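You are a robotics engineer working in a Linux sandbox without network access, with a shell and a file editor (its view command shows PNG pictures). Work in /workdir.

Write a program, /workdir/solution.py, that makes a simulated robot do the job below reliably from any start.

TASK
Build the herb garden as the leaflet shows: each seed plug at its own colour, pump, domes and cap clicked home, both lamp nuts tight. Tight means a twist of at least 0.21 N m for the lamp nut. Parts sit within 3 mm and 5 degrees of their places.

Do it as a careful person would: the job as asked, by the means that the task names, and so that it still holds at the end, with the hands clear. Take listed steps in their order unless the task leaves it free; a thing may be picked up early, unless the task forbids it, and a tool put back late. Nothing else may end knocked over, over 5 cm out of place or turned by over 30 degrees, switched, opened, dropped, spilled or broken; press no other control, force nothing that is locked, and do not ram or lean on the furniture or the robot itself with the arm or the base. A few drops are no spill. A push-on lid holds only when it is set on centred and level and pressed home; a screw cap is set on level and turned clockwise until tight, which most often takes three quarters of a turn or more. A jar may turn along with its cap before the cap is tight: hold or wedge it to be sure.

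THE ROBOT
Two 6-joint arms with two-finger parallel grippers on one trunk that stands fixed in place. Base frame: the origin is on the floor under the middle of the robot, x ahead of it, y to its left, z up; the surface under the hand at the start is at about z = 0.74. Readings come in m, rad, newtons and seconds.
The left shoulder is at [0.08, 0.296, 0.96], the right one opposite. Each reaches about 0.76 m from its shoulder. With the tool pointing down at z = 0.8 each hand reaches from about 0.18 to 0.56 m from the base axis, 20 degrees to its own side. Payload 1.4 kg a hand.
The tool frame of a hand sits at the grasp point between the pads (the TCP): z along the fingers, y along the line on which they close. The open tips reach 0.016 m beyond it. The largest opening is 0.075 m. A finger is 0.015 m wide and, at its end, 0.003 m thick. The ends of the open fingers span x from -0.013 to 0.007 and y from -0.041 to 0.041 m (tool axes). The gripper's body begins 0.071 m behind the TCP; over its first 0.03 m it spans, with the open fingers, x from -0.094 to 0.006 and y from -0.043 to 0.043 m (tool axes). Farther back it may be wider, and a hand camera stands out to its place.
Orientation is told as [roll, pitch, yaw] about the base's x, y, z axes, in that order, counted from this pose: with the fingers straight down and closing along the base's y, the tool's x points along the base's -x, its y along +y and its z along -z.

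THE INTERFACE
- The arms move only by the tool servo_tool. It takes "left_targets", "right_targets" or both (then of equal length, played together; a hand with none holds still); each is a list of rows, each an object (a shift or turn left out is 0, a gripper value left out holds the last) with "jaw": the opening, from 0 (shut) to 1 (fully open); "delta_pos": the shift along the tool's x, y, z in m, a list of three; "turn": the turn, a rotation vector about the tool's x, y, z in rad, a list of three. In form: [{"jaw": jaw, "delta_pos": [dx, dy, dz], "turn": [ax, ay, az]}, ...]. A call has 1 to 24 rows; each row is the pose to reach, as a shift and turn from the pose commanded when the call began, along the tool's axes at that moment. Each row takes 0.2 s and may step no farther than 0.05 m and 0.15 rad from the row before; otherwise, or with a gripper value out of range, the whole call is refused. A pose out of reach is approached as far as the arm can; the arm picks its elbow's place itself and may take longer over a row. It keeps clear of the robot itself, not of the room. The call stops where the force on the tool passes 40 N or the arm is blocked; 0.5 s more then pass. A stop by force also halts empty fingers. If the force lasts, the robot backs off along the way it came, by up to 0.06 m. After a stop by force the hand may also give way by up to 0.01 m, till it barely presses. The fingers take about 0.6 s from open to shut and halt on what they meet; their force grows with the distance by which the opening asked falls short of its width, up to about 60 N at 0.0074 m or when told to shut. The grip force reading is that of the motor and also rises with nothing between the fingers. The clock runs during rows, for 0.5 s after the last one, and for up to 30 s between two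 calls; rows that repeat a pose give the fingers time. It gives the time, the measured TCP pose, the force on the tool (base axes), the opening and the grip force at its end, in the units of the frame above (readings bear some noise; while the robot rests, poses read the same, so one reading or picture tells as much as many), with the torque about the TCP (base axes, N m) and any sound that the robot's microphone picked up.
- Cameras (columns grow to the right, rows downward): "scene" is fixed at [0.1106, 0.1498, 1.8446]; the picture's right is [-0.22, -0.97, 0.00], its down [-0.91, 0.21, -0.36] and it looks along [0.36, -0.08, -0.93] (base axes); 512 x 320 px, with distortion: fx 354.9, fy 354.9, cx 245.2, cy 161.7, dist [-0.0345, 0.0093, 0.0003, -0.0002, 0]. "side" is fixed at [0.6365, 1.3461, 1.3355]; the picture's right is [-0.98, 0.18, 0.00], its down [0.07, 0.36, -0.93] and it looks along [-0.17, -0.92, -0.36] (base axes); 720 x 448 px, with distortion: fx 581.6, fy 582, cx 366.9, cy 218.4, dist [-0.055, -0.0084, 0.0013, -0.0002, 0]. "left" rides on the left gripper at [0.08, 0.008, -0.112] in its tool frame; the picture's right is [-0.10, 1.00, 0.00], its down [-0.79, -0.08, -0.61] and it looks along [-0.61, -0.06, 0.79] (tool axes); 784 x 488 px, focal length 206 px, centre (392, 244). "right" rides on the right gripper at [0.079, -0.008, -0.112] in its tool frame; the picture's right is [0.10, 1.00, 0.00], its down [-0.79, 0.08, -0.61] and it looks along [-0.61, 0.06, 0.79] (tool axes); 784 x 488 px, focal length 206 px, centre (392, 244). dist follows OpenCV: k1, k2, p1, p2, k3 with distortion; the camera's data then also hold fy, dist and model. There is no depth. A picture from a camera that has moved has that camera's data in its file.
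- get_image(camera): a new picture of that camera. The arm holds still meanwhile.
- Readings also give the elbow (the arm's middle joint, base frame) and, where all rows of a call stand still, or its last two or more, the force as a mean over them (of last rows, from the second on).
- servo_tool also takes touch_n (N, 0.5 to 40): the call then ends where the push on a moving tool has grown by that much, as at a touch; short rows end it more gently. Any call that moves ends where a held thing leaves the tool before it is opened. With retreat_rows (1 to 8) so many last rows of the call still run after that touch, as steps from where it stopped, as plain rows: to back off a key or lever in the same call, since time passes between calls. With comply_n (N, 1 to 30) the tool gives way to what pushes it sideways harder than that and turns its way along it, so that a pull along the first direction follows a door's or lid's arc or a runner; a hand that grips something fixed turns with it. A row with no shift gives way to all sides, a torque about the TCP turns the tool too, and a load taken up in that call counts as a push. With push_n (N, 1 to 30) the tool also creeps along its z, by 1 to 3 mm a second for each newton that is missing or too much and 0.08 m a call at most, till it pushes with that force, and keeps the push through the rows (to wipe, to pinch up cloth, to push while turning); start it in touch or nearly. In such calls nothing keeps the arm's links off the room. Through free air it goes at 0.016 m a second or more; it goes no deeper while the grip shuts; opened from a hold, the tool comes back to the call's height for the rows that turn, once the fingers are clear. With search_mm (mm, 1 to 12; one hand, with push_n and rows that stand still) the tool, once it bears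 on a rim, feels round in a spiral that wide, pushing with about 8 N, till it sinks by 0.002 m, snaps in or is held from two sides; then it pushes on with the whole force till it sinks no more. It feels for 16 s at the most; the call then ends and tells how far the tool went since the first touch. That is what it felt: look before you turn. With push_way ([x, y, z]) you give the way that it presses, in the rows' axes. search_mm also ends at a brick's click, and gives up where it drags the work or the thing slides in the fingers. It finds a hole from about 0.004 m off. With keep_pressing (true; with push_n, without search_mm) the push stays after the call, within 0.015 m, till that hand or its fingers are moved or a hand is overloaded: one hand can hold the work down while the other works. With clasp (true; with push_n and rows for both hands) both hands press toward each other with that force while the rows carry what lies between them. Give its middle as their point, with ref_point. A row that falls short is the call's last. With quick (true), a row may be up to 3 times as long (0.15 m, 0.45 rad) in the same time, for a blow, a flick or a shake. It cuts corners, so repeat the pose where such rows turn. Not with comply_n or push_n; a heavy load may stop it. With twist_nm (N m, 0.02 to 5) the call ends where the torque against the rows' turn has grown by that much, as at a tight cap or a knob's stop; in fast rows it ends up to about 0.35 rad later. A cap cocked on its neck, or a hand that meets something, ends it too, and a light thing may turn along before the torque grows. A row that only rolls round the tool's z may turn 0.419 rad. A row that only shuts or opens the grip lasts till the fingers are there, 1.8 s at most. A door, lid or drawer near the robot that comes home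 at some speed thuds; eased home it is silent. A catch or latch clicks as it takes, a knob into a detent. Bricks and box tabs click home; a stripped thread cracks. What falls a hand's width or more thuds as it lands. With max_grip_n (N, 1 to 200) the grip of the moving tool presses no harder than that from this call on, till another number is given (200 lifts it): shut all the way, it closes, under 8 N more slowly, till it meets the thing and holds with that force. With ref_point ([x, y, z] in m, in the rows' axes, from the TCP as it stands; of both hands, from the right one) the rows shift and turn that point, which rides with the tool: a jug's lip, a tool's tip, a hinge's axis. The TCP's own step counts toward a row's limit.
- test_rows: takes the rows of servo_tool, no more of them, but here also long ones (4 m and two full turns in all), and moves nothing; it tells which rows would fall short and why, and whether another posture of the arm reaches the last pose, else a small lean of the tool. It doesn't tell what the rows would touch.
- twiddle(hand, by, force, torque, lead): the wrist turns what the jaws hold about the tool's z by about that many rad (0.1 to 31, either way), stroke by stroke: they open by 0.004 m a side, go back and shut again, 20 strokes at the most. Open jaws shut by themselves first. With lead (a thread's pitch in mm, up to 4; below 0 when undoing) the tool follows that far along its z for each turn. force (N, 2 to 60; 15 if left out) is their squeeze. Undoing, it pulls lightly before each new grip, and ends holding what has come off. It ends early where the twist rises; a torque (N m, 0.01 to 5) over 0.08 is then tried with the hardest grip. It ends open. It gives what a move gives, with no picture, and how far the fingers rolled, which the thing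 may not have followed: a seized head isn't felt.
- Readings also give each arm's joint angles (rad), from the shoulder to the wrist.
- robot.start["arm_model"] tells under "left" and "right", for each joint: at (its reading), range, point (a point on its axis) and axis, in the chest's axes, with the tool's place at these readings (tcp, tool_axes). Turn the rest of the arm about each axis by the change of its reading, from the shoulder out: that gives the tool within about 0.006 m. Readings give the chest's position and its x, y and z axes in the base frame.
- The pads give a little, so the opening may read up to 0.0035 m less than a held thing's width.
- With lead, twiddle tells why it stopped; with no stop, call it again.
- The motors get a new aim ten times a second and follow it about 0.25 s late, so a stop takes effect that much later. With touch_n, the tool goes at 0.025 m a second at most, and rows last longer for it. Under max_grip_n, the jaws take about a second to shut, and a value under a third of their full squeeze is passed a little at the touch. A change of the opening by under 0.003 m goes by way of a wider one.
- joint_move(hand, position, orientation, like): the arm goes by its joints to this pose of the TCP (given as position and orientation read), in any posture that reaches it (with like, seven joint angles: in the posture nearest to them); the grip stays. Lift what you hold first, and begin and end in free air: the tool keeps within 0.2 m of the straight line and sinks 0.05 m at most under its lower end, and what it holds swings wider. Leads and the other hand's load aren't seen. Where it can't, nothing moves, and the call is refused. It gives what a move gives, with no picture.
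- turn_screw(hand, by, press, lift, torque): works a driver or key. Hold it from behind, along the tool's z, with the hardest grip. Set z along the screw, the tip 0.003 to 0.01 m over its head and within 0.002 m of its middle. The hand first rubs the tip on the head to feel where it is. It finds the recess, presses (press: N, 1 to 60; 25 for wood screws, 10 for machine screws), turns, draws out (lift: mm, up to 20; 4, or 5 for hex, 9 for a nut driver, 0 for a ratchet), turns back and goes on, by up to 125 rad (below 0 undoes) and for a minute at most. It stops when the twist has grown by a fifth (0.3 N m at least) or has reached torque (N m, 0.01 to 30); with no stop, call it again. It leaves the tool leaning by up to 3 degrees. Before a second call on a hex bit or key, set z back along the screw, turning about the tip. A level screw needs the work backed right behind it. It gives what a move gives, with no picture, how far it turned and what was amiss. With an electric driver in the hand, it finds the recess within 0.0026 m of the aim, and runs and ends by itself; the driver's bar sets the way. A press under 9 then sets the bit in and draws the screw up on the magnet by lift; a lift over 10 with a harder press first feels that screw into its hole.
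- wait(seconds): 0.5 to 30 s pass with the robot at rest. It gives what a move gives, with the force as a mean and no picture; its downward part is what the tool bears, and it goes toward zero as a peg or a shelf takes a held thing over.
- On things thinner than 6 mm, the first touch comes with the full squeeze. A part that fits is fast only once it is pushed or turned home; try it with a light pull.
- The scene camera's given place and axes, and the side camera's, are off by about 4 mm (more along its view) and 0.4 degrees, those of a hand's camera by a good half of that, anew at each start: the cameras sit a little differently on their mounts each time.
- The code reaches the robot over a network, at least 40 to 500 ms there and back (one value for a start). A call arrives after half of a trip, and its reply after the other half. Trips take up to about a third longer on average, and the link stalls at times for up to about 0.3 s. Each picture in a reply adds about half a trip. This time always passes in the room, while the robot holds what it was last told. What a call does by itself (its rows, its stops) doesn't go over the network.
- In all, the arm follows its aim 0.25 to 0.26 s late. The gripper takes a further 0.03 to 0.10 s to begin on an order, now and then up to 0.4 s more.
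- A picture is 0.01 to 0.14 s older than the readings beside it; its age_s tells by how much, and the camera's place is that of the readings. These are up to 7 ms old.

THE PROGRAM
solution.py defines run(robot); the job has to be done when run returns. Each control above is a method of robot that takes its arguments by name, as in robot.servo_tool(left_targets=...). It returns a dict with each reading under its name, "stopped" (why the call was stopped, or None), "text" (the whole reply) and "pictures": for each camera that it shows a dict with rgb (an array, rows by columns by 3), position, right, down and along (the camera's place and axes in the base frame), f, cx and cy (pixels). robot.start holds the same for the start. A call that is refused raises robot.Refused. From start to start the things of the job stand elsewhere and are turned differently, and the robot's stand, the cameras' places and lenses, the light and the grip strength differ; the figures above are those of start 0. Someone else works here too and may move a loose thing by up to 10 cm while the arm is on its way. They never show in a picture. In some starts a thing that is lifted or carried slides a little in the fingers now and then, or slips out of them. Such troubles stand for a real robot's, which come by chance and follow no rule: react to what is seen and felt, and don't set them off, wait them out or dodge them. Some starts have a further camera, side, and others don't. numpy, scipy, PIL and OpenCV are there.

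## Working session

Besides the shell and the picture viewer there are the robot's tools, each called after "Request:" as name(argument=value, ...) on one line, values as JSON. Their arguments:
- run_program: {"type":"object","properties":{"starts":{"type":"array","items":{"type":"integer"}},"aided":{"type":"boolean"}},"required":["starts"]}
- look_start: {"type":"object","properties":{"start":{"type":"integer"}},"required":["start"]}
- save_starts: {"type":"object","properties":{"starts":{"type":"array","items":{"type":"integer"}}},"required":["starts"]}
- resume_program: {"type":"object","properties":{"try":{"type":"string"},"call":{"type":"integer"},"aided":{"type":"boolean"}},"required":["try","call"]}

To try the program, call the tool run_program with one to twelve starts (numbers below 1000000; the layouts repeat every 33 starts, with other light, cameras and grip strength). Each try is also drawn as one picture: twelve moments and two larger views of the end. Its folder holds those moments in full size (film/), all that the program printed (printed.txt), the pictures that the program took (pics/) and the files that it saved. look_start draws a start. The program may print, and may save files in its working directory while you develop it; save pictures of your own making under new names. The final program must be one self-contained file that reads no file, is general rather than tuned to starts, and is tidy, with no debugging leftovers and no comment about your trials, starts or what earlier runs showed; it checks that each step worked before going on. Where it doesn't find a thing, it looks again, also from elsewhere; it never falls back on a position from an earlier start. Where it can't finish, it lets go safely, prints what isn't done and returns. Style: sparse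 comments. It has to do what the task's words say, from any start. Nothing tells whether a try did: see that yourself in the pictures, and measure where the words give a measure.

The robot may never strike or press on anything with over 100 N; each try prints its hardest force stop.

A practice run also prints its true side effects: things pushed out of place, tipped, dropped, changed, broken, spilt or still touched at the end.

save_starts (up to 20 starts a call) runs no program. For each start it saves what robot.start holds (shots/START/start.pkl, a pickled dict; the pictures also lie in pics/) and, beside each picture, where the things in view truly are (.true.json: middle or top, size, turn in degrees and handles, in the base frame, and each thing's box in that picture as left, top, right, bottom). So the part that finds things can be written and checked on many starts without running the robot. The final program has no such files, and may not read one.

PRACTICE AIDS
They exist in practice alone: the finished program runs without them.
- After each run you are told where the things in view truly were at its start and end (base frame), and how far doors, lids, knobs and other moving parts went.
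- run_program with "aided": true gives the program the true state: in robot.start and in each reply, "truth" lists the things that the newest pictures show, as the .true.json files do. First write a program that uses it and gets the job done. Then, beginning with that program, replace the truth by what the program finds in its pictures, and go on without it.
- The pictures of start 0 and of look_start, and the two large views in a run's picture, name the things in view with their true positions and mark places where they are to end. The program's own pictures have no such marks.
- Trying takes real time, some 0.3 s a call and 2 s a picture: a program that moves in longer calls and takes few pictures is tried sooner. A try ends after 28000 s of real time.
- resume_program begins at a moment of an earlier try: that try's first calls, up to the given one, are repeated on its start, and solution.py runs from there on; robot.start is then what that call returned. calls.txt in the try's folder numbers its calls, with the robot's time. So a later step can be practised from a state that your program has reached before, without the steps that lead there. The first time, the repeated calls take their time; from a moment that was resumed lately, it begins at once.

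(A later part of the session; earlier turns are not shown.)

Request:
run_program(starts=[198])

```text
start 198: the program ran to its end; ended at 102 s after 59 calls; force stops 0; side effects: herbs cap is still touched; picture: runs/033_start198/film.png
truly, at the start (base frame, m): garden tank middle [0.56, 0.069, 0.775], turned -77.0 degrees; pod deck middle [0.441, 0.367, 0.751], turned 3.0 degrees; pod basket middle [0.605, 0.493, 0.764], turned 143.0 degrees; basil seed plug middle [0.423, -0.075, 0.77], turned 12.0 degrees; pod basket middle [0.477, 0.553, 0.764], turned 85.0 degrees; thyme seed plug middle [0.496, -0.166, 0.776], turned -90.0 degrees; pod basket middle [0.729, 0.317, 0.764], turned -17.0 degrees; dill seed plug middle [0.664, -0.163, 0.751], turned 77.0 degrees; pod basket middle [0.349, 0.539, 0.764], turned 40.0 degrees; chive seed plug middle [0.376, -0.166, 0.776], turned -90.0 degrees; lamp bar middle [0.316, 0.064, 0.748], turned -94.0 degrees; lamp post middle [0.571, -0.321, 0.835], turned -117.0 degrees; lamp post middle [0.646, -0.359, 0.835], turned -117.0 degrees; water pump middle [0.391, 0.247, 0.758], turned 167.0 degrees; pod dome middle [0.324, -0.245, 0.758], turned 64.0 degrees; pod dome middle [0.408, -0.262, 0.758], turned -93.0 degrees
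truly, at the end (base frame, m): garden tank middle [0.56, 0.069, 0.775], turned -77.0 degrees; pod deck middle [0.441, 0.367, 0.751], turned 3.0 degrees; pod basket middle [0.605, 0.493, 0.764], turned 143.0 degrees; basil seed plug middle [0.314, 0.051, 0.786], turned 42.0 degrees; pod basket middle [0.477, 0.553, 0.764], turned 85.0 degrees; thyme seed plug middle [0.496, -0.166, 0.776], turned -90.0 degrees; pod basket middle [0.729, 0.317, 0.764], turned -17.0 degrees; dill seed plug middle [0.664, -0.163, 0.751], turned 77.0 degrees; pod basket middle [0.349, 0.539, 0.764], turned 40.0 degrees; chive seed plug middle [0.376, -0.166, 0.776], turned -90.0 degrees; lamp bar middle [0.316, 0.064, 0.748], turned -94.0 degrees; lamp post middle [0.571, -0.321, 0.835], turned -117.0 degrees; lamp post middle [0.646, -0.359, 0.835], turned -117.0 degrees; water pump middle [0.319, 0.152, 0.774], turned -180.0 degrees; pod dome middle [0.324, -0.245, 0.758], turned 64.0 degrees; pod dome middle [0.408, -0.262, 0.758], turned -93.0 degrees
 2552, in call
    if s.t > _CAP: raise RuntimeError('sim time cap')
                   ^^^^^^^^^^^^^^^^^^^^^^^^^^^^^^^^^^
RuntimeError: sim time cap
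```

```bash
cd /workdir; cat src/09_motion.py src/10_grasps.py
```

```text
# ---------------------------------------------------------------- moving and looking

HOME = (0.45, 0.0, 1.35, 1.45, 0, 0)
SURVEY = [(0.0, 0.12, 1.27, 1.48, 0.0, 0.0), (0.68, 0.47, 1.07, 1.46, -0.28, -0.9), (0.4, 0.7, 0.72, 1.36, -0.12, -0.9),
          (-0.15, 0.7, 0.72, 1.36, -0.22, 0.41), (-0.71, 0.72, 0.73, 1.21, 0.25, -0.4),
          (-0.61, 0.41, 1.23, 1.4, 0.1, 0.9), (0.06, 0.16, 1.54, 1.06, 0.0, 0.0)]
VARIANTS = [(0, 0, 0, 0, 0, 0), (0.12, -0.1, 0.12, -0.1, 0, 0.4), (0.22, 0.04, -0.06, -0.15, 0, -0.4)]
ROOMY = 0.03


def clearance(balls, things, floor=TABLE):
    """The least gap between each set of balls and the things or the table."""
    points, radii = balls[..., :3].reshape(-1, 3), balls[..., 3].ravel()
    bottoms = points[:, 2] - radii
    gaps = np.minimum(bottoms - floor, ROOMY)
    for thing in things:
        T, shape = thing.T, thing.shape
        corners = carry(T, shape.corners)
        low, high = corners.min(0), corners.max(0)
        near = np.flatnonzero(bottoms < high[2] + ROOMY)
        for k in (1, 0):
            near = near[np.abs(points[near, k] - (low[k] + high[k]) / 2) < (high[k] - low[k]) / 2 + radii[near] + ROOMY]
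        if len(near):
            gaps[near] = np.minimum(gaps[near], shape.distance(carry(inv(T), points[near])) - radii[near])
    return gaps.reshape(balls.shape[:-1]).min(-1)


def arm_balls(arm, q, width):
    T, points, _ = linkage(q + arm.model.offset.value)
    balls = hand_balls(round(width, 3))
    centres = np.vstack([carry(T, balls[:, :3]), np.linspace(points[3], points[2], 7)])
    return np.c_[carry(arm.model.base.T, centres), np.r_[balls[:, 3], 0.05, [0.04] * 6]]


def shape_balls(T, shape):
    return np.c_[carry(T, shape.points), np.zeros(len(shape.points))]


class Mover(Body):
    """Moves the arms clear of the things and keeps track of these."""

    world = None

    def tour(self, variant=0):
        """Pictures from all over the table; each variant looks from somewhere else."""
        views, twist = [], np.array(VARIANTS[variant])
        tops = [carry(t.T, t.shape.corners)[:, 2].max() for t in self.world.all('post')] if self.world else []
        height = 0.07 * (max(tops, default=0) > TABLE + 0.19)
        for stops in zip(SURVEY, SURVEY[:1] + SURVEY[-2:0:-1] + SURVEY[-1:]):
            goals = {arm: lifted(arm.mirrored(q + twist), height) for arm, q in zip(self.arms, stops)}
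            self.follow({arm: sweep(arm.q, q) for arm, q in goals.items()})
            views.extend(self.picture(arm) for arm in self.arms)
        return views

    def survey(self):
        """Calibrates the arms and finds the things."""
        views = self.tour()
        for arm in self.arms:
            own = [view for view in views if view.arm is arm]
            balance_colours(own)
            calibrate_mount(own)
        spots = calibrate(self.belief, views)
        self.world = World(self.belief, views)
        self.world.survey(views, spots)
        if any(map(self.world.missing, KINDS)):
            self.world.survey(views + self.tour(1), spots)

    def resurvey(self, *wanted):
        """Finds out what has moved, and looks from elsewhere too while a wanted thing is missing."""
        self.withdraw(self.arms)
        views = []
        for variant in range(len(VARIANTS)):
            del views[:-2 * len(SURVEY)]
            views += self.tour(variant)
            self.world.review(views)
            dbg_tour(self, views)
            if not any(map(self.world.missing, wanted)):
                break

    def obstacles(self, *without):
        return [thing for thing in self.world.things if thing not in without] if self.world else []

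    def gaps(self, arm, way, width):
        balls = np.array([arm_balls(arm, q, width) for q in way])
        if arm.held:
            load = [shape_balls(arm.predict(q) @ arm.held.local, arm.held.shape) for q in way]
            balls = np.concatenate([balls, load], axis=1)
        travel = np.r_[0, np.cumsum(norm(np.diff(balls[..., :3], axis=0), axis=2).mean(1))]
        trunk = [min(5 * arm.trunk_gap(q) + 0.02, ROOMY) for q in way]
        return np.minimum(clearance(balls, self.obstacles(arm.held)), trunk), travel

    def route(self, arm, goal, width):
        """The lowest way to a posture that keeps clear of everything."""
        def escapes(q):
            for inward, rise in itertools.product((0, 0.05, 0.1), (0, 0.04, 0.09, 0.15, 0.22)):
                yield rise + 8 * inward, [q] + [lifted(q, 0.01, inward)] * (inward > 0) + [lifted(q, rise, inward)] * (rise > 0)

        tried = []
        for (_, out), (_, back) in sorted(itertools.product(escapes(arm.q), escapes(goal)), key=lambda p: p[0][0] + p[1][0]):
            way = sweep(*out, *back[::-1])
            fine = [arm.q] + [q for a, b in zip([arm.q] + way, way) for q in ((a + b) / 2, b)]
            gaps, travel = self.gaps(arm, fine, max(width, arm.width))
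            needed = np.minimum(gaps[0] + 0.15 * travel, gaps[-1] + 0.15 * (travel[-1] - travel)) - MM
            tried.append(((gaps - np.minimum(needed, 0.025)).min(), gaps.min() - min(gaps[0], gaps[-1], 0.008), way))
            slack, _, way = max(tried, key=lambda entry: entry[0])
            if slack >= -0.004 * (len(tried) // 25):
                dbg_route(slack, len(tried))
                return way
            if len(tried) == 74:
                break
        slack, loss, way = max(tried, key=lambda entry: entry[0] + entry[1])
        dbg_route(slack, 99)
        if loss < -4 * MM:
            raise Mishap('there is no free way for the arm')
        return way

    def follow(self, ways, width=None, **options):
        aims = {arm: arm.lead(way) for arm, way in ways.items()}
        rest = max(settling([arm.q] + way) for arm, way in ways.items())
        if not self.play({arm: way + way[-1:] * rest for arm, way in aims.items()}, width, **options):
            raise Mishap('a move was stopped')

    def withdraw(self, arms):
        ways = {arm: self.route(arm, arm.mirrored(HOME), 0) for arm in arms
                if np.abs(arm.q - arm.mirrored(HOME)).max() > 0.1}
        if ways:
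            self.follow(ways)

    def go(self, goals, width=None):
        """Moves arms to postures; an arm with no goal gets out of the way first."""
        self.withdraw([arm for arm in self.arms if arm not in goals])
        self.follow({arm: self.route(arm, q, width or 0) for arm, q in goals.items()}, width)

    def glide(self, goals, step=0.012, **options):
        """Moves hands straight to poses."""
        self.follow({arm: arm.line(T, step) for arm, T in goals.items()}, **options)

    def rise(self, arms, height):
        """Lifts hands straight up, or as nearly so as they can."""
        ways = {}
        for arm in arms:
            try:
                ways[arm] = arm.line(raised(arm.T, height))
            except Mishap:
                ways[arm] = [lifted(arm.q, share * height) for share in (0.25, 0.5, 0.75, 1)]
        self.follow(ways)

    def jaws(self, arms, width):
        """Sets the opening of grippers on slack arms."""
        self.play({arm: [arm.q] * 2 for arm in arms}, width)

    def shut(self, arms, force):
        """Closes grippers on slack arms till they squeeze; the lighter the squeeze, the longer that takes."""
        ways = {arm: [arm.q] * (2 + int(100 / force)) for arm in arms}
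        for _ in range(4):
            self.play(ways, 0, max_grip_n=force)
            if min(arm.squeeze for arm in arms) > 0.5 * force:
                break

    def trim(self, goals, points, turning):
        """Takes out small level errors at a point of each hand with the wrist, which sticks least."""
        rows, ways = {}, {}
        for arm, T in goals.items():
            now, point, count = arm.T, carry(inv(arm.T), points[arm]), 2 + turning
            miss = np.r_[(carry(T, point) - carry(now, point))[:2], rotvec(T[:3, :3] @ now[:3, :3].T)[2]]
            step = np.zeros(6)
            step[3:3 + count] = np.linalg.solve(levers(arm.posture.angles, point)[[0, 1, 5][:count], 3:3 + count],
                                                miss[:count])
            way = ways[arm] = np.sign(step) * (np.abs(step) > 0.0015)
            slack, friction = arm.q + np.clip(arm.aim - arm.q, -0.002, 0.002) * (way == 0), arm.friction(arm.q, way)
            run_up, aim = slack - friction - 0.012 * way, slack + step + friction
            rows[arm] = [run_up, run_up, aim - 0.01 * way, aim, aim]
            dbg_trim(arm, step)
        if not self.play(rows):
            raise Mishap('a move was stopped')
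        for arm, way in ways.items():
            arm.learn(way)

    def look(self, arm, *things):
        """Takes a picture and corrects the belief by it. Tells how well each given thing showed."""
        view, world = self.picture(arm), self.world
        eye = view.T[:3, 3]
        marks = [t for t in self.obstacles(*things) if t.kind != 'leaflet' and view.shows(t.T, t.shape)]
        marks = sorted(marks, key=lambda t: norm(t.middle - eye) - t.shape.radius)[:4]
        matches = [world.observe(view, mark) for mark in marks] + [world.track(view, thing) for thing in things]
        for mark, match in zip(marks, matches):
            world.changed |= mark.kind in SMALL and not mark.parent and match.amount > 30 and 0 < match.support < 0.3
        dbg_view(self, view, things, matches, marks)
        return matches[len(marks):]
# ---------------------------------------------------------------- choosing grasps

Grip = namedtuple('Grip', 'widths tips force')
Hold = namedtuple('Hold', 'cost arm lean azimuth width G')


def all_round(width):
    return dict.fromkeys(range(0, 360, 15), width)


# A part's width (mm) at each turn of the hand about it, the height of the fingertips on it, and the squeeze.
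GRIPS = {'basket': Grip(all_round(33), 41.5, 20), 'dome': Grip(all_round(39.8), 12, 45),
         'cap': Grip(all_round(35.6), 4.5, 50), 'nut': Grip(all_round(31.5), 3.5, 25),
         'deck': Grip(all_round(26.6), 8, 50), 'pump': Grip({0: 31.7, 90: 39.7, 180: 31.7, 270: 39.7}, 11, 55),
         'post': Grip(dict.fromkeys((0, 90, 180, 270), 15.8), 122, 50), 'bar': Grip({0: 48, 180: 48}, 3, 30),
         'tank': Grip({90: 37, 270: 37}, 55, 35), **dict.fromkeys(HERBS, Grip(all_round(24), 48.5, 20))}
LEANS = (0, 10, 20, 30, 40, 50, 57)
STEEP_LEANS = (-45, -38, 63, 70)
SPARE = 0.014
PAD = np.array([0.5, 0, 10]) * MM


@functools.lru_cache(maxsize=None)
def grasp_pose(kind, lean, azimuth):
    """The hand's pose in a part's axes."""
    tips = max(6.1 * np.sin(lean * DEG), -4.2 * np.sin(lean * DEG)) + 6 * max(np.cos(lean * DEG), 0)
    return pose(EZ * (GRIPS[kind].tips + tips) * MM, rz(azimuth * DEG) @ ry(-lean * DEG) @ DOWN) @ pose(-PAD)


def hover_height(kind):
    return max(0.03, SHAPES[kind].high[2] - GRIPS[kind].tips * MM + 0.012)


def awkwardness(q, T, gap, room):
    lean = 180 - tilt_of(T) / DEG
    return (abs(lean - 10) / 15 + (q[5] / 1.2) ** 2 + 2 * abs(q[4]) + 6 * max(0, 0.9 - q[2])
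            + 6 * max(0, 0.2 - joint_margin(q)) + 500 * max(0, 0.008 - gap) + 150 * max(0, 0.02 - room))


def matching(kind, picks, puts):
    """The cheapest pair of holds that are one and the same grip on a part."""
    period = SYMMETRY.get(kind, 1)
    cheapest = {(hold.arm, hold.lean, hold.azimuth % period): hold for hold in reversed(puts)}
    pairs = [(pick, cheapest.get((pick.arm, pick.lean, pick.azimuth % period))) for pick in picks]
    return min(((pick.cost + put.cost, pick, put) for pick, put in pairs if put), key=lambda p: p[0], default=None)


class Planner(Mover):
    """Decides how to hold a part, and where to set it down between two grips."""

    def rate(self, arm, poses, width, rise, things, margin=0.07):
        """The cost of each pose of the hand; infinite where it can't come down there from above."""
        costs, usable = np.full(len(poses), np.inf), []
        for k, T in enumerate(poses):
            above = arm.reach(raised(T, rise), margin)
            q = None if above is None else arm.reach(T, margin)
            if q is not None:
                usable.append((k, above, arm_balls(arm, q, width)))
        if usable:
            balls = np.array([entry[2] for entry in usable])
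            body = np.hstack([balls[:, balls[0, :, 3] > 0] + (0, 0, height, 0) for height in (0.02, 0.06)])
            for (k, above, _), gap, room in zip(usable, clearance(balls, things, TABLE - MM), clearance(body, things, 0)):
                if gap > 1.5 * MM:
                    shunned = sum(np.exp(-(norm(above - q) / 0.4) ** 2) for q in arm.troubles)
                    costs[k] = awkwardness(above, poses[k], gap, room) + 2 * shunned
        return costs

    def holds(self, thing, T, leans=LEANS, arms=None, at=(0, 0, 0), rise=0, without=()):
        """The ways to hold a part that lies at this pose, the best first."""
        kind, found = thing.kind, []
        widths, things = GRIPS[kind].widths, self.obstacles(thing, *without)
        for arm, width in itertools.product(arms or self.arms, set(widths.values())):
            grips = [(lean, azimuth, pose(at) @ grasp_pose(kind, lean, azimuth))
                     for lean in leans for azimuth in widths if widths[azimuth] == width]
            grips = [grip for grip in grips if abs(T[2] @ grip[2][:, 1]) < 0.3 and T[2] @ grip[2][:, 2] < -0.3]
            costs = self.rate(arm, [T @ G for _, _, G in grips], width * MM + SPARE, max(rise, hover_height(kind)), things)
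            found += [Hold(cost + 10 * abs(T[2] @ G[:, 1]), arm, lean, azimuth, width * MM, G)
                      for cost, (lean, azimuth, G) in zip(costs, grips) if cost < np.inf]
        return sorted(found, key=lambda hold: hold.cost)

    def any_holds(self, thing, T):
        return self.holds(thing, T, LEANS + STEEP_LEANS + tuple(range(80, 315, 10) if tilt_of(T) > 0.5 else ()))

    def inspect(self, thing):
        """Finds out how a small part lies, from close by and from several sides."""
        poses = [pose(thing.middle + 0.05 * EZ) @ grasp_pose('nut', lean, azimuth)
                 for lean in (10, 25, 40, 55) for azimuth in range(0, 360, 20)]
        arm, costs = min(((arm, self.rate(arm, poses, OPEN, 0, self.obstacles())) for arm in self.arms),
                         key=lambda entry: np.sort(entry[1])[:8].clip(max=20).sum())
        views = []
        while len(views) < 3 and costs.min() < np.inf:
            T = poses[costs.argmin()]
            costs[[other[:3, 1] @ T[:3, 1] > 0.6 for other in poses]] = np.inf
            self.go({arm: arm.solve(T)}, OPEN)
            views.append(self.picture(arm))
        if views:
            self.world.reconsider(thing, views)

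    def spots(self, thing, arms, reserved, handy=0.37):
        """Free places for a part, the handiest first."""
        world = self.world
        if thing.kind == 'deck':
            yield carry(world.the('tank').T, EZ * SHAPES['tank'].high[2])
            return
        low, high = world.bounds
        places = np.array(list(itertools.product(*map(np.arange, low + 0.04, high - 0.04, (0.01, 0.01)), [TABLE])))
        for bar in world.all('bar'):
            if thing.kind not in ('nut', 'post') and not bar.parent:
                places = np.vstack([places, carry(bar.T, np.linspace((-0.12, 0, 0.0158), (0.12, 0, 0.0158), 25))])
        room = np.full(len(places), 1.0)
        for other in self.obstacles(thing) + reserved:
            outside = np.abs(carry(inv(other.T), places) - other.shape.centre) - (other.shape.high - other.shape.centre)
            level = np.maximum(outside, 0) * norm(other.T[:2, :3], axis=0)
            room = np.minimum(room, norm(level, axis=1) + (other.shape is SHAPES['bar']) * (places[:, 2] > TABLE + 0.01))
        cost = 2 * norm(places - thing.middle, axis=1) + 50 * np.maximum(0, 0.065 - room)
        for arm in arms:
            cost += 10 * np.maximum(0, np.abs(norm(places[:, :2] - shoulder(arm.side)[:2, 3], axis=1) - handy) - 0.07)
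        cost[room < 0.032] = np.inf
        while cost.min() < np.inf:
            place = places[cost.argmin()]
            cost[norm(places - place, axis=1) < 0.04] = np.inf
            yield place

    def stretch(self, thing, reserved):
        """A hold, high up and with the very fingertips, on a part that is all but out of reach, and a nearer pose."""
        kind, things, holds = thing.kind, self.obstacles(thing), []
        widths, tips, _ = GRIPS[kind]
        widths = widths if kind in SYMMETRY else dict.fromkeys(range(0, 360, 5), widths[0])
        higher = np.clip(thing.shape.high[2] - (tips + 10.5) * MM, 0, 0.011)
        for arm, (azimuth, width), short in itertools.product(self.arms, widths.items(), (0, 4, 8, 12)):
            shift, leans = pose(EZ * higher - rz(azimuth * DEG)[:, 0] * short * MM), (44, 48, 52, 55, 58, 60, 62, 70)
            grips = [shift @ grasp_pose(kind, lean, azimuth) for lean in leans]
            costs = self.rate(arm, [thing.T @ G for G in grips], width * MM + SPARE, hover_height(kind), things, 0.002)
            holds += [Hold(cost + 0.015 * short ** 2, arm, lean, azimuth, width * MM, G)
                      for cost, lean, G in zip(costs, leans, grips) if cost < np.inf]
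        for hold in sorted(holds, key=lambda hold: hold.cost)[:1]:
            for place in itertools.islice(self.spots(thing, [hold.arm], reserved, 0.5), 25):
                poses = [pose(place) @ resting(kind, rz(yaw * DEG) @ thing.T[:3, :3]) for yaw in range(-60, 61, 10)]
                costs = self.rate(hold.arm, [T @ hold.G for T in poses], hold.width + SPARE, 0.03, things)
                if costs.min() < np.inf and self.any_holds(thing, poses[costs.argmin()]):
                    dbg('stretch', hold.G[:3, 3], hold.arm.solve(thing.T @ hold.G))
                    return hold, poses[costs.argmin()]
        raise Mishap(f'the {kind} cannot be gripped where it is')

    def plan(self, thing, puts, reserved=None):
        """The hold with which to pick a part up, and where to set it down unless it can go straight to a put."""
        kind, picks = thing.kind, self.any_holds(thing, thing.T)
        if not picks:
            return self.stretch(thing, reserved or [])
        direct = matching(kind, picks, puts)
        if direct and not reserved:
            return direct[1], None
        arms, options = {hold.arm for hold in picks[:1] + puts[:1]}, []
        halfway = TIPPED.get(kind, []) if tilt_of(thing.T) > 2.4 else [thing.T[:3, :3]] * int(tilt_of(thing.T) > 1)
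        for place in itertools.islice(self.spots(thing, arms, reserved or []), 25):
            onward = puts
            for R in [np.eye(3)] + halfway:
                period = SYMMETRY.get(kind, 1) if R[2, 2] > 0.9 else 360
                for yaw in range(0, period, 30):
                    T = pose(place) @ resting(kind, rz(yaw * DEG) @ R)
                    there = self.any_holds(thing, T)
                    first, second = matching(kind, picks, there), matching(kind, there, onward or there)
                    if first and second:
                        options.append((first[0] + second[0] + 0.3 * len(options), first[1], T))
                if options:
                    break
                onward = there
            if len(options) >= 3:
                break
        if not options:
            raise Mishap(f'there is no place to set the {kind} down')
        return min(options, key=lambda option: option[0])[1:]
```

```bash
cd /workdir; cat src/11_hands.py
```

```text
# ---------------------------------------------------------------- picking and placing

Aim = namedtuple('Aim', 'point mark turn')
# A rim on which a part can catch: its height over the seat, the play there and how far past it is past (mm).
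Gate = namedtuple('Gate', 'height play bite', defaults=[2.5])
HOPS = np.array([(0, 0), (0, 0), (1, 0), (-1, 0), (0, 1), (0, -1), (2, 0), (-2, 0), (0, 0), (1, 1), (-1, -1),
                 (1, -1), (-1, 1), (3, 0), (-3, 0)])
CLEAR = 7 * MM
CLICK = 16
NEARLY = (9 * MM, 14 * DEG)
# The deck's way in: row, the low corner's offsets (mm), tilt along and across (degrees), push along, across and down (N).
NESTING = np.array([(0, 7, 3, 3, 2.5, 5, 0, 0, 0), (3, 0, 3, 3, 2.5, 5, 2, 0, 0), (5, 0, 3, 3, 2.5, 5, 2, 0, 0),
                    (9, 0, 3, 2.5, 0, 5, 2, 0, 0), (10, 0, 3, 2.5, 0, 5, 2, 0, 0), (12, 0, 0, 2.5, 0, 5, 0, 2, 0),
                    (14, 0, 0, 2, 0, 5, 0, 2, 0), (19, 0, 0, 0, 0, 0, 0, 2, 0), (20, 0, 0, 0, 0, 0, 0, 1.5, 4),
                    (22, 0, 0, 0, 0, 0, 0, 0, 4), (23, 0, 0, 0, 0, 0, 0, 0, 0)])


class Seat(Frame):
    """Where a part ends, what it passes on its way in, how far the hand may lean and how hard it pushes."""

    def __init__(self, anchor, kind, place, gates, lean, force=0):
        self.parent, self.local = anchor, pose(np.array(place) * MM)
        self.kind, self.gates, self.force = kind, gates, force
        self.overhead = gates[0].height * MM + 0.02
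        self.leans = [angle for angle in LEANS + STEEP_LEANS if abs(angle) <= lean]

    def bears(self, thing, above=3.2 * MM, tilt=7 * DEG):
        off = inv(self.T) @ thing.T
        x, y, z = carry(off, thing.shape.centre) - thing.shape.centre
        turned = thing.kind in SYMMETRY and abs(wrap(yaw_of(off), SYMMETRY[thing.kind] * DEG)) > tilt
        dbg('  in seat', np.array([x, y, z]) / MM, off[:2, 2] / DEG)
        return np.hypot(x, y) < 3.2 * MM and z < above and tilt_of(off) < tilt * min(1, 0.05 / thing.shape.radius) and not turned

    def take(self, thing):
        """Ties a part to the seat, with the little play that it has there."""
        off = inv(self.T) @ thing.T
        shift = np.clip(off[:3, 3], -0.6 * MM, 0.6 * MM) * (1, 1, 0)
        thing.parent, thing.local = self.parent, self.local @ pose(shift, rz(yaw_of(off)))
        sway = 1 if thing.kind == 'post' else 0.2
        thing.forget(thing.shape.millimetre * (0.4, 0.4, 0.15, sway, sway, 0.4))


class Handler(Planner):
    """Picks parts up, sets them down and fits them."""

    def confirm(self, arm, *things):
        for thing, match in zip(things, self.look(arm, *things)):
            if thing.denied(match):
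                raise Mishap(f'the {thing.kind} is not where it should be')

    def approach(self, goals, level=1.5 * MM, upright=1.8 * MM, step=0.012):
        """Brings hands straight to poses, and tries again till they are near enough."""
        self.glide(goals, step)
        bias = dict.fromkeys(goals, 0)
        for attempt in range(5):
            misses = {arm: T[:3, 3] - arm.T[:3, 3] for arm, T in goals.items()}
            dbg('  approach', *[m / MM for m in misses.values()])
            far = [arm for arm, miss in misses.items() if abs(miss[2]) > upright or norm(miss) > 0.009]
            near = [arm for arm, miss in misses.items() if norm(miss[:2]) > level]
            if attempt and min(miss[2] for miss in misses.values()) < -6 * MM:
                return
            if far:
                bias.update({arm: np.clip(bias[arm] + 0.5 * misses[arm][2], -0.005, 0.005) for arm in far})
                self.follow({arm: [arm.solve(raised(goals[arm], bias[arm] + rise)) for rise in (0.009, 0.01, 0.004, 0)]
                             for arm in far})
            elif near:
                self.trim({arm: goals[arm] for arm in near}, {arm: arm.T[:3, 3] for arm in near}, False)
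            else:
                return

    def opening(self, thing, hold):
        """The opening that keeps the fingers midway between a part and its neighbours."""
        q, things, spare = hold.arm.solve(thing.T @ hold.G), self.obstacles(thing), SPARE
        while spare < 0.025 and clearance(arm_balls(hold.arm, q, hold.width + 2 * spare), things, 0) > MM:
            spare += 3 * MM
        return min(hold.width + spare, OPEN)

    def grasp(self, thing, *holds):
        """Closes one hand or both on a part."""
        def goals(rise):
            return {hold.arm: raised(thing.T @ hold.G, rise) for hold in holds}

        world, rise, width = self.world, hover_height(thing.kind), holds[0].width
        arms, opening = list(goals(0)), min(self.opening(thing, hold) for hold in holds)
        self.go({arm: arm.solve(T) for arm, T in goals(rise).items()}, opening)
        thing.loosen(doubt((0.5, 0.5, 0), 0), np.eye(4))
        for arm in arms:
            match, = self.look(arm, thing)
            if thing.denied(match, 0.66 if thing.kind in SMALL and world.trust(thing.kind, thing.T) == 1 else SEEN):
                world.distrust(thing, max(0.5, match.support / 0.7))
                raise Mishap(f'the {thing.kind} is not where it was seen')
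        things = self.obstacles(thing) if len(holds) == 1 else []
        if any(self.rate(arm, [T], width + SPARE - MM, 0, things, 0.002)[0] == np.inf for arm, T in goals(0.5 * MM).items()):
            raise Surprise(f'the {thing.kind} cannot be gripped as planned')
        if max(norm((T - arm.T)[:2, 3]) for arm, T in goals(rise).items()) > 4.5 * MM:
            self.approach(goals(rise), 4.5 * MM, 6 * MM)
        self.approach(goals(0), *(3 * MM, 3 * MM) * (len(holds) > 1))
        self.shut(arms, GRIPS[thing.kind].force)
        dbg('gripped', thing.kind, [(arm.width - width) / MM for arm in arms], 'spare %.0f' % ((opening - width) / MM))
        if any(abs(arm.width - width + MM) > 4 * MM for arm in arms):
            self.jaws(arms, opening)
            world.distrust(thing, 0.9)
            raise Mishap(f'the fingers did not close on the {thing.kind}')

    def sunken(self, thing):
        """How far a part stands below the top of what is close around it."""
        balls = shape_balls(thing.T, thing.shape)
        tops = [carry(other.T, other.shape.corners)[:, 2].max() for other in self.obstacles(thing)
                if other.kind != 'leaflet' and clearance(balls, [other], 0) < 2 * MM]
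        return max(tops + [TABLE]) - balls[:, 2].min()

    def pick(self, thing, hold):
        arm = hold.arm
        dbg('pick', thing.kind, arm.side, 'lean', hold.lean, 'cost %.1f' % hold.cost, thing.T[:3, 3])
        self.grasp(thing, hold)
        slid = difference(inv(thing.T) @ arm.T, hold.G) * (1, 0, 1, 0, 1, 0)
        thing.parent, thing.local, arm.held = arm, small(slid) @ inv(hold.G), thing
        thing.forget(0)
        thing.loosen(doubt((1.2, 0.4, 1.2), (0.7, 1.2, 1)), arm.T)
        self.rise([arm], max(0.03, self.sunken(thing) + 0.012))
        self.confirm(arm, thing)
        dbg('  in hand', difference(hold.G, inv(thing.local)) / doubt(1, 1))

    def unsettle(self, arm):
        """Allows for a held part having shifted between the pads."""
        arm.held.loosen(doubt((0.8, 0.1, 0.8), (0.2, 0.8, 0.2)), arm.T)

    def release(self, arm):
        thing, arm.held = arm.held, None
        thing.attach(None)
        thing.loosen(doubt(1.5, 1.5 * min(1, 0.04 / thing.shape.radius)))
        self.jaws([arm], arm.width + SPARE)
        self.rise([arm], hover_height(thing.kind))

    def landed_early(self, arm, height):
        """Pictures hardly show that a post has slid lengthwise in the grip; where it lands does."""
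        if arm.held.kind == 'post':
            arm.held.local = inv(arm.T) @ raised(arm.held.T, -height)
            arm.held.loosen(doubt((1, 1, 1.5), 0))
        raise Mishap(f'the {arm.held.kind} met something on its way down')

    def lower(self, arm, T, gap, *tolerances):
        """Brings a held part down to a gap over the pose in which it touches."""
        self.approach({arm: raised(T, gap) @ inv(arm.held.local)}, *tolerances)
        height = (arm.held.T - T)[2, 3]
        if height > gap + 5.5 * MM:
            self.landed_early(arm, height)

    def best_spin(self, arm, T, rise):
        """Of the turns that leave a held part alike, the one that suits the arm best at this pose."""
        thing = arm.held
        spins = [pose(R=rz(angle * DEG)) for angle in range(0, 360, SYMMETRY.get(thing.kind, 10))]
        poses = [T @ spin @ inv(thing.local) for spin in spins]
        costs = self.rate(arm, poses, arm.width + SPARE - 3 * MM, rise - 5 * MM, self.obstacles(thing), 0.004)
        costs += [20 * abs(hand_pose[2, 1]) for hand_pose in poses]
        if costs.min() == np.inf:
            raise Mishap(f'the {thing.kind} cannot be brought there in this grip')
        return spins[costs.argmin()]

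    def set_down(self, arm, T):
        thing = arm.held
        T = T @ self.best_spin(arm, raised(T, 3 * MM), 0.03)
        dbg('set down', thing.kind, T[:3, 3])
        self.go({arm: arm.solve(raised(T, 0.025) @ inv(thing.local))})
        self.unsettle(arm)
        self.confirm(arm, thing)
        self.lower(arm, T, 0, 6 * MM, 1.8 * MM)
        self.release(arm)
        self.confirm(arm, thing)
        self.world.ground(thing, carry(T, thing.shape.corners)[:, 2].min())

    def line_up(self, sight, play, hop=(0, 0)):
        """Puts held points where lowering the shoulders alone will bring them to their marks."""
        seen = tight = play < 1.2 * MM
        for attempt in range(30):
            aims, goals, worst = sight(seen), {}, 0
            for arm, (point, mark, turn) in aims.items():
                sinking, away = arm.levers(point)[:3, 1], unit((mark - arm.camera.T[:3, 3]) * (1, 1, 0))
                miss = mark - point - sinking * (mark - point)[2] / sinking[2]
                miss += 1.3 * play * (hop[0] * away + hop[1] * cross(EZ, away))
                goals[arm] = pose(point + miss, rz(turn)) @ pose(-point) @ arm.T
                worst = max(worst, norm(miss) + abs(turn) * arm.held.shape.high[0])
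                dbg('  line up', 'seen' * seen, miss[:2] / MM, 'turn %.2f tilt' % (turn / DEG), arm.held.T[2, :2] / DEG, 'height %.1f' % ((point - mark)[2] / MM))
            near = bool(worst < play * (1 + 0.05 * attempt))
            if self.clicked or near and (seen or not tight):
                return aims
            seen = near
            if not near and min((point - mark)[2] for point, mark, _ in aims.values()) < 2 * MM:
                self.dip(aims, -CLEAR)
            elif not near:
                turning = any(abs(aim.turn) * arm.held.shape.high[0] > play / 4 for arm, aim in aims.items())
                self.trim(goals, {arm: aim.point for arm, aim in aims.items()}, turning)
        raise Mishap('a part cannot be lined up with its place')

    def dip(self, aims, depth):
        """Moves the shoulders till the held points should be this far under their marks. Tells how far they are."""
        ways, points = {}, {arm: carry(inv(arm.T), aim.point) for arm, aim in aims.items()}
        for arm, (point, mark, _) in aims.items():
            step = np.eye(6)[1] * (mark[2] - depth - point[2]) / arm.levers(point)[2, 1]
            ways[arm] = list(np.linspace(arm.q, arm.q + step, 4)[1:])
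        self.follow(ways)
        return min(aim.mark[2] - carry(arm.T, points[arm])[2] for arm, aim in aims.items())

    def enter(self, sight, gate):
        """Lowers a held part past a rim; when it lands on the rim, lifts it and tries anew close by."""
        for hop in HOPS:
            aims = self.line_up(sight, gate.play * MM, hop)
            for _ in range(2):
                sunk = self.dip(sight(False), 7.5 * MM)
                dbg('  sunk %.1f' % (sunk / MM))
                if self.clicked or sunk > gate.bite * MM:
                    return
            if sunk < -4 * MM:
                self.landed_early(next(iter(aims)), -sunk)
            self.dip(sight(False), -CLEAR)
            for arm in aims:
                self.unsettle(arm)
            sight(gate.play >= 1.2)
        raise Mishap('a part does not go into its place')

    def watch(self, arm, seat):
        """Brings a hand's camera to see a seat on the tank from that hand's side."""
        frame = pose(seat.T[:3, 3], rz(wrap(yaw_of(seat.T) + np.pi / 2, np.pi)))
        for back in np.arange(0.03, 0.2, 0.02):
            camera = pose((-back, 0.255 * arm.sign, 0.19), rz((50 * back - 42) * DEG * arm.sign) @ ry(-45 * DEG) @ DOWN)
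            T = frame @ camera @ pose(-arm.camera.local[:3, 3])
            if arm.reach(T, 0.02) is not None:
                break
        self.follow({arm: self.route(arm, arm.solve(T), 0)}, 0.01)

    def thread(self, arm, seat):
        """Brings a held part over its seat and down past the rims there. Returns its turn on the seat."""
        def sight(anew, height=0):
            if anew:
                self.confirm(arm, seat.parent, thing)
            if anew and thing.kind == 'post':
                self.unsettle(arm)
                self.look(self.other(arm), seat.parent, thing)
            turn = wrap(yaw_of(seat.T @ spin) - yaw_of(thing.T)) * (thing.kind in SYMMETRY)
            return {arm: Aim(thing.T[:3, 3], carry(seat.T, EZ * height), turn)}

        thing = arm.held
        spin = self.best_spin(arm, raised(seat.T, 3 * MM), seat.overhead)
        self.go({arm: arm.solve(raised(seat.T @ spin, seat.overhead) @ inv(thing.local))})
        if thing.kind == 'post':
            self.watch(self.other(arm), seat)
        self.unsettle(arm)
        sight(True)
        for gate in seat.gates:
            self.lower(arm, raised(seat.T @ spin, gate.height * MM), CLEAR, 9 * MM, 4 * MM, 0.006)
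            self.enter(functools.partial(sight, height=gate.height * MM), gate)
        return spin

    def nest(self, arm, seat):
        """Lays the deck in with one corner first, and lets it down while it leans on the tank's end, then on its side."""
        def tilted(x, y, height, along, across):
            R = ry(toward[0] * along * DEG) @ rx(-toward[1] * across * DEG)
            return seat.T @ corner @ pose((EZ - toward) * (x, y, height) * MM, R) @ inv(deck.local @ corner)

        deck, toward = arm.held, np.array([arm.sign * np.sign(seat.T[1, 0]), -np.sign(seat.T[0, 1]), 0])
        corner = pose(toward * deck.shape.high)
        self.go({arm: arm.solve(tilted(7, 3, 30, 2.5, 5))})
        for height in (16, 3):
            self.unsettle(arm)
            self.confirm(arm, seat.parent, deck)
            self.approach({arm: tilted(7, 3, height, 2.5, 5)}, 2.5 * MM, 2 * MM, 0.005)
            dbg('  corner', (inv(seat.T @ corner) @ deck.T @ corner)[:3, 3] * (toward + EZ) / MM, deck.T[2, :2] / DEG)
        rows = np.array([np.interp(np.arange(1, 25), NESTING[:, 0], column) for column in NESTING.T[1:]]).T
        way = [arm.solve(tilted(*row[:5])) for row in rows]
        pushes = rows[:, 5:] * (toward - EZ) @ seat.T[:3, :3].T
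        self.play({arm: [aim + arm.pushing(q, push, seat.T[:3, 3]) - q for q, aim, push in zip(way, arm.lead(way), pushes)]})
        dbg('  nested', difference(seat.T, deck.T) / doubt(1, 1))
        seat.parent.loosen(doubt((2, 2, 0), (0, 0, 0.5)))
        self.unsettle(arm)
        self.confirm(arm, seat.parent, deck)
        dbg('  in seat', difference(seat.T, deck.T) / doubt(1, 1))
        if carry(inv(seat.T) @ deck.T, deck.shape.solids[0].body.corners)[:, 2].max() > 0.01:
            raise Mishap('the deck lies on the rim of the tank')

    def press(self, arm, T, point, forces):
        """Goes straight to a pose and pushes down there through a point, harder each time till it clicks."""
        for force in forces:
            way = arm.line(T, 0.004)
            pushes = [arm.pushing(way[-1], -force * share * EZ, point) for share in (0.25, 0.5, 0.75, 1, 1, 1, 1, 0.6, 0.2)]
            self.play({arm: arm.lead(way) + pushes + way[-1:]})
            dbg('  pressed', force, difference(T, arm.T) / doubt(1, 1), self.clicked)
            if self.clicked:
                break
        self.world.the('tank').loosen(doubt((0.7, 0.7, 0), (0, 0, 0.2)))

    def tamp(self, arm, thing, seat):
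        """Presses a part that has not clicked yet home with the fingertips."""
        self.confirm(arm, seat.parent, thing)
        T = pose(seat.T[:3, 3], rz(yaw_of(thing.T)))
        holds = self.holds(thing, T, (10, 20), [arm], rise=0.04)
        if holds and seat.bears(thing, *NEARLY):
            top = max(solid.body.corners[:, 2].max() for solid in thing.shape.solids if solid.body.corners[:, 0].max() > 0.01)
            T = raised(T @ holds[0].G, top - GRIPS[thing.kind].tips * MM)
            self.approach({arm: raised(T, 0.016)}, 1.5 * MM, 3 * MM)
            self.jaws([arm], 0.016)
            self.press(arm, T, seat.T[:3, 3], (CLICK, 24, 32))
            self.rise([arm], 0.02)
        if not self.clicked:
            self.world.distrust(thing, 0.9)
            raise Mishap(f'the {thing.kind} did not click home')

    def insert(self, arm, seat):
        """Brings a held part all the way into its seat and lets go of it."""
        thing, spin = arm.held, np.eye(4)
        if thing.kind == 'deck':
            self.nest(arm, seat)
        else:
            spin = self.thread(arm, seat)
            T = seat.T @ spin @ inv(thing.local)
            if seat.force:
                self.press(arm, T, seat.T[:3, 3], [seat.force])
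            else:
                self.glide({arm: raised(T, MM)}, 0.004)
        dbg('  down', (thing.T - seat.T)[:3, 3] / MM)
        if thing.kind == 'post' and not seat.bears(thing):
            raise Mishap('the post does not go all the way down')
        self.release(arm)
        thing.parent, thing.local = seat.parent, seat.local @ spin
        thing.forget(0.7 * thing.shape.millimetre)
        thing.attach(None)

    def secure(self, arm, thing, seat):
        """Checks a part that lies in its seat, and presses it home if it still has to click."""
        if seat.force != CLICK:
            self.confirm(arm, seat.parent, thing)
            if not seat.bears(thing):
                raise Mishap(f'the {thing.kind} does not sit in its place')
        elif not self.clicked:
            self.tamp(arm, thing, seat)
        seat.take(thing)
```

```bash
cd /workdir; cat src/08_arm.py
```

```text
# ---------------------------------------------------------------- arms

class Mishap(Exception):
    """A step did not go as it should."""


class Surprise(Mishap):
    """A closer look calls for another plan; nothing has been touched."""


class Arm:
    """One arm: what it was told, what it reads and where its hand truly is."""

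    FRICTION = np.array([8.5, 8, 6.5, 7.5, 13, 13]) / 1000
    STIFFNESS = np.array([80, 80, 80, 10, 10, 10])

    def __init__(self, robot, belief, side):
        self.side, self.sign = side, SIDES[side]
        self.model = ArmModel(belief, side)
        self.posture = self.held = None
        self.shut, self.adrift, self.troubles = False, False, []
        self.balance = np.ones(3, np.float32)
        self.drag = np.array([self.FRICTION, self.FRICTION])
        self.aim = self.command = self.angles(robot.start)
        self.read(robot.start)
        picture = robot.get_image(camera=side)['pictures'][side]
        lens = pose(picture['position'], rot(rotvec(np.c_[picture['right'], picture['down'], picture['along']])))
        self.camera = Frame(belief, inv(shoulder(side) @ forward(self.aim)) @ lens, doubt((1.6, 2, 3), 0.22), self)

    def mirrored(self, q):
        """The left arm's joint angles, turned into this arm's."""
        return np.array(q) * (self.sign, 1, 1, 1, self.sign, self.sign)

    def angles(self, reply):
        """The joint readings, made finer by the tool's position, which is told with more digits."""
        q = reply[self.side + '_joint angles']
        q = self.mirrored([-q[0], q[1], q[3], q[4], q[5] - np.pi / 2, q[6]])
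        miss = reply[self.side + '_position'] - (shoulder(self.side) @ forward(q))[:3, 3]
        return q + 0.3 * np.linalg.pinv(levers(q)[:3]) @ miss

    def told(self, q):
        self.command, self.aim = q, q - self.bearing(q)

    def read(self, reply):
        q = self.angles(reply)
        self.width, self.squeeze = reply[self.side + '_width'], reply[self.side + '_gripper_force']
        self.twist = reply[self.side + '_wrist_torque'][2]
        if not self.posture or (q != self.posture.q).any():
            drive = np.clip((self.aim - q) / (0.5 * self.friction(q, 1)), -1, 1)
            drive[4] = np.clip(drive[4] - self.model.weight(q)[4] / 0.06, -1, 1)
            self.posture = Posture(self.model, q, drive, self.posture)
            self.q = q - self.model.backlash.value * drive

    @property
    def T(self):
        return self.posture.T

    def jacobian(self):
        return self.posture.jacobian()

    def levers(self, point):
        return levers(self.posture.angles, carry(inv(self.T), point))

    def predict(self, q):
        return self.model.base.T @ forward(q + self.model.error(q) + self.posture.value)

    def trunk_gap(self, q):
        """How far the hand is from the space that the robot keeps clear round its trunk."""
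        balls = hand_balls(0.06)
        x, y, z = carry(shoulder(self.side) @ forward(q), balls[:, :3]).T
        gaps = np.maximum(np.minimum(np.maximum(x - 0.17, z - 0.865), x - 0.115), np.abs(y) - 0.475)
        return (gaps - balls[:, 3] - 0.01 * (balls[:, 3] > 0)).min()

    def reach(self, T, margin=0.07):
        """Rough joint angles for a pose of the hand, or None."""
        true = inverse(inv(self.model.base.T) @ T)
        q = None if true is None else true - self.model.offset.value
        if joint_margin(q) >= margin and (T[0, 3] > 0.38 or self.trunk_gap(q) > 0.1 * margin - 0.005):
            return q
        return None

    def solve(self, T):
        q = self.reach(T, 0)
        if q is None:
            raise Mishap('a pose is out of reach')
        true = q + self.model.offset.value - self.posture.value
        for _ in range(4):
            q = true - self.model.error(q)
        return q

    def line(self, T, step=0.012, turn=0.08):
        """Joint angles along the straight way to a pose."""
        start = self.T
        twist = difference(start, T)
        count = int(max(norm(twist[:3]) / step, norm(twist[3:]) / turn)) + 1
        return [self.solve(start @ small(twist * (k + 1) / count)) for k in range(count)]

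    def friction(self, q, way):
        """How far each joint stays behind its aim when it goes one way or the other."""
        return way * (np.where(way > 0, *self.drag) + 0.1 * np.abs(self.model.weight(q)) / self.STIFFNESS)

    def learn(self, way):
        """Corrects the friction by where the joints stopped."""
        excess = np.clip(way * (self.aim - self.q - self.friction(self.q, way)), -0.012, 0.012)
        self.drag = np.clip(self.drag + 0.3 * excess * [way > 0, way < 0], 0, 0.04)

    def lead(self, way):
        """Aims that run ahead of a way by as much as friction holds each joint back."""
        strain, aims = (self.aim - self.q) / self.friction(self.q, 1), []
        for before, q in zip([self.q] + way, way):
            strain = np.clip(0.4 * np.clip(strain, -1, 1) + (q - before) / 0.002, -1, 1)
            aims.append(q + self.friction(q, strain))
        return aims

    def bearing(self, q):
        """What has to be added to an aim to bear the load."""
        return WEIGHTS.get(self.held and self.held.kind, 0) * levers(q)[2] / self.STIFFNESS

    def pushing(self, q, force, point):
        """The aim at which the arm, held at q, pushes through a point of the room."""
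        give = force @ levers(q + self.model.offset.value, carry(inv(self.predict(q)), point))[:3] / self.STIFFNESS
        return q + give + self.friction(q, np.clip(give / 0.02, -1, 1)) * (0, 1, 1, 0, 0, 0)


def rows_needed(start, end, shift, turn):
    for count in itertools.count(max(1, int(np.abs(end - start).max() / turn / 2))):
        poses = [forward(q) for q in np.linspace(start, end, count + 1)]
        steps = np.array([difference(a, b) for a, b in zip(poses, poses[1:])])
        if norm(steps[:, :3], axis=1).max() <= shift and norm(steps[:, 3:], axis=1).max() <= turn:
            return count


def sweep(*corners):
    """Joint angles from the first corner through the others, a row apart and slower toward the end."""
    way = [q for a, b in zip(corners, corners[1:]) for q in np.linspace(a, b, rows_needed(a, b, 0.035, 0.12), False)]
    return way[1:] + [way[-1] + share * (corners[-1] - way[-1]) for share in (0.65, 0.93, 1)]


def settling(way):
    """Rows to stand still after a way: a nearly stretched arm is slow to come to rest."""
    delay = 7 / (np.array(way)[::-1, 2] - STRAIGHT)
    return max(1, int((np.abs(delay - delay[0]) - np.arange(len(way))).max()) - 1)


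class Body:
    """Both arms and the calls that drive them."""

    def __init__(self, robot):
        self.robot = robot
        self.belief, self.clicked = Belief(), False
        self.arms = self.left, self.right = [Arm(robot, self.belief, side) for side in SIDES]

    def play(self, ways, width=None, **options):
        """Sends the arms through their aims, side by side. Tells whether they got to the end."""
        jaw = {} if width is None else {'jaw': float(np.clip(width / OPEN, 0, 1))}
        ways = {arm: [q + arm.bearing(q) for q in way] for arm, way in ways.items()}
        for arm in ways if jaw else ():
            arm.shut = width == 0
        rows, pace = [np.array([arm.command for arm in ways])], 3 if options.get('quick') else 1
        for k in range(max(map(len, ways.values()))):
            aims = np.clip([way[min(k, len(way) - 1)] for way in ways.values()], JOINT_LOW - 0.02, JOINT_HIGH + 0.02)
            count = max(rows_needed(a, b, 0.049 * pace, 0.148 * pace) for a, b in zip(rows[-1], aims))
            rows.extend(np.linspace(rows[-1], aims, count + 1)[1:])
        for first in range(1, len(rows), 24):
            part = dict(zip(ways, np.swapaxes(rows[first:first + 24], 0, 1)))
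            for arm, aims in part.items():
                steps = [difference(forward(arm.command), forward(q)).round(7).tolist() for q in aims]
                options[arm.side + '_targets'] = [dict(delta_pos=step[:3], turn=step[3:], **jaw) for step in steps]
            reply = self.robot.servo_tool(**options)
            for sound in re.findall('snap|pop', reply['text'].partition('heard:')[2]):
                self.clicked = sound == 'snap'
            dbg_reply(reply)
            halted = bool(reply['stopped']) or 'hand out of reach' in reply['text']
            for arm in self.arms:
                arm.adrift |= halted
                if halted or arm in ways:
                    arm.told(arm.angles(reply) if halted else part[arm][-1])
                arm.read(reply)
            for arm in self.arms:
                if arm.adrift:
                    self.stand_still(arm, reply)
            if halted:
                return False
        return True

    def stand_still(self, arm, reply):
        """After a stop an arm's commanded pose is not quite known; this makes it the one that the arm reads."""
        with contextlib.suppress(self.robot.Refused):
            rested = self.robot.joint_move(hand=arm.side, position=reply[arm.side + '_position'],
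                                           orientation=reply[arm.side + '_orientation'],
                                           like=reply[arm.side + '_joint angles'])
            arm.told(arm.angles(reply))
            arm.read(rested)
            arm.adrift = bool(rested['stopped'])
            dbg('    resynced', arm.side, rested['stopped'])

    def other(self, arm):
        return self.left if arm is self.right else self.right

    def picture(self, arm):
        return View(arm, self.other(arm), self.robot.get_image(camera=arm.side)['pictures'][arm.side])
```

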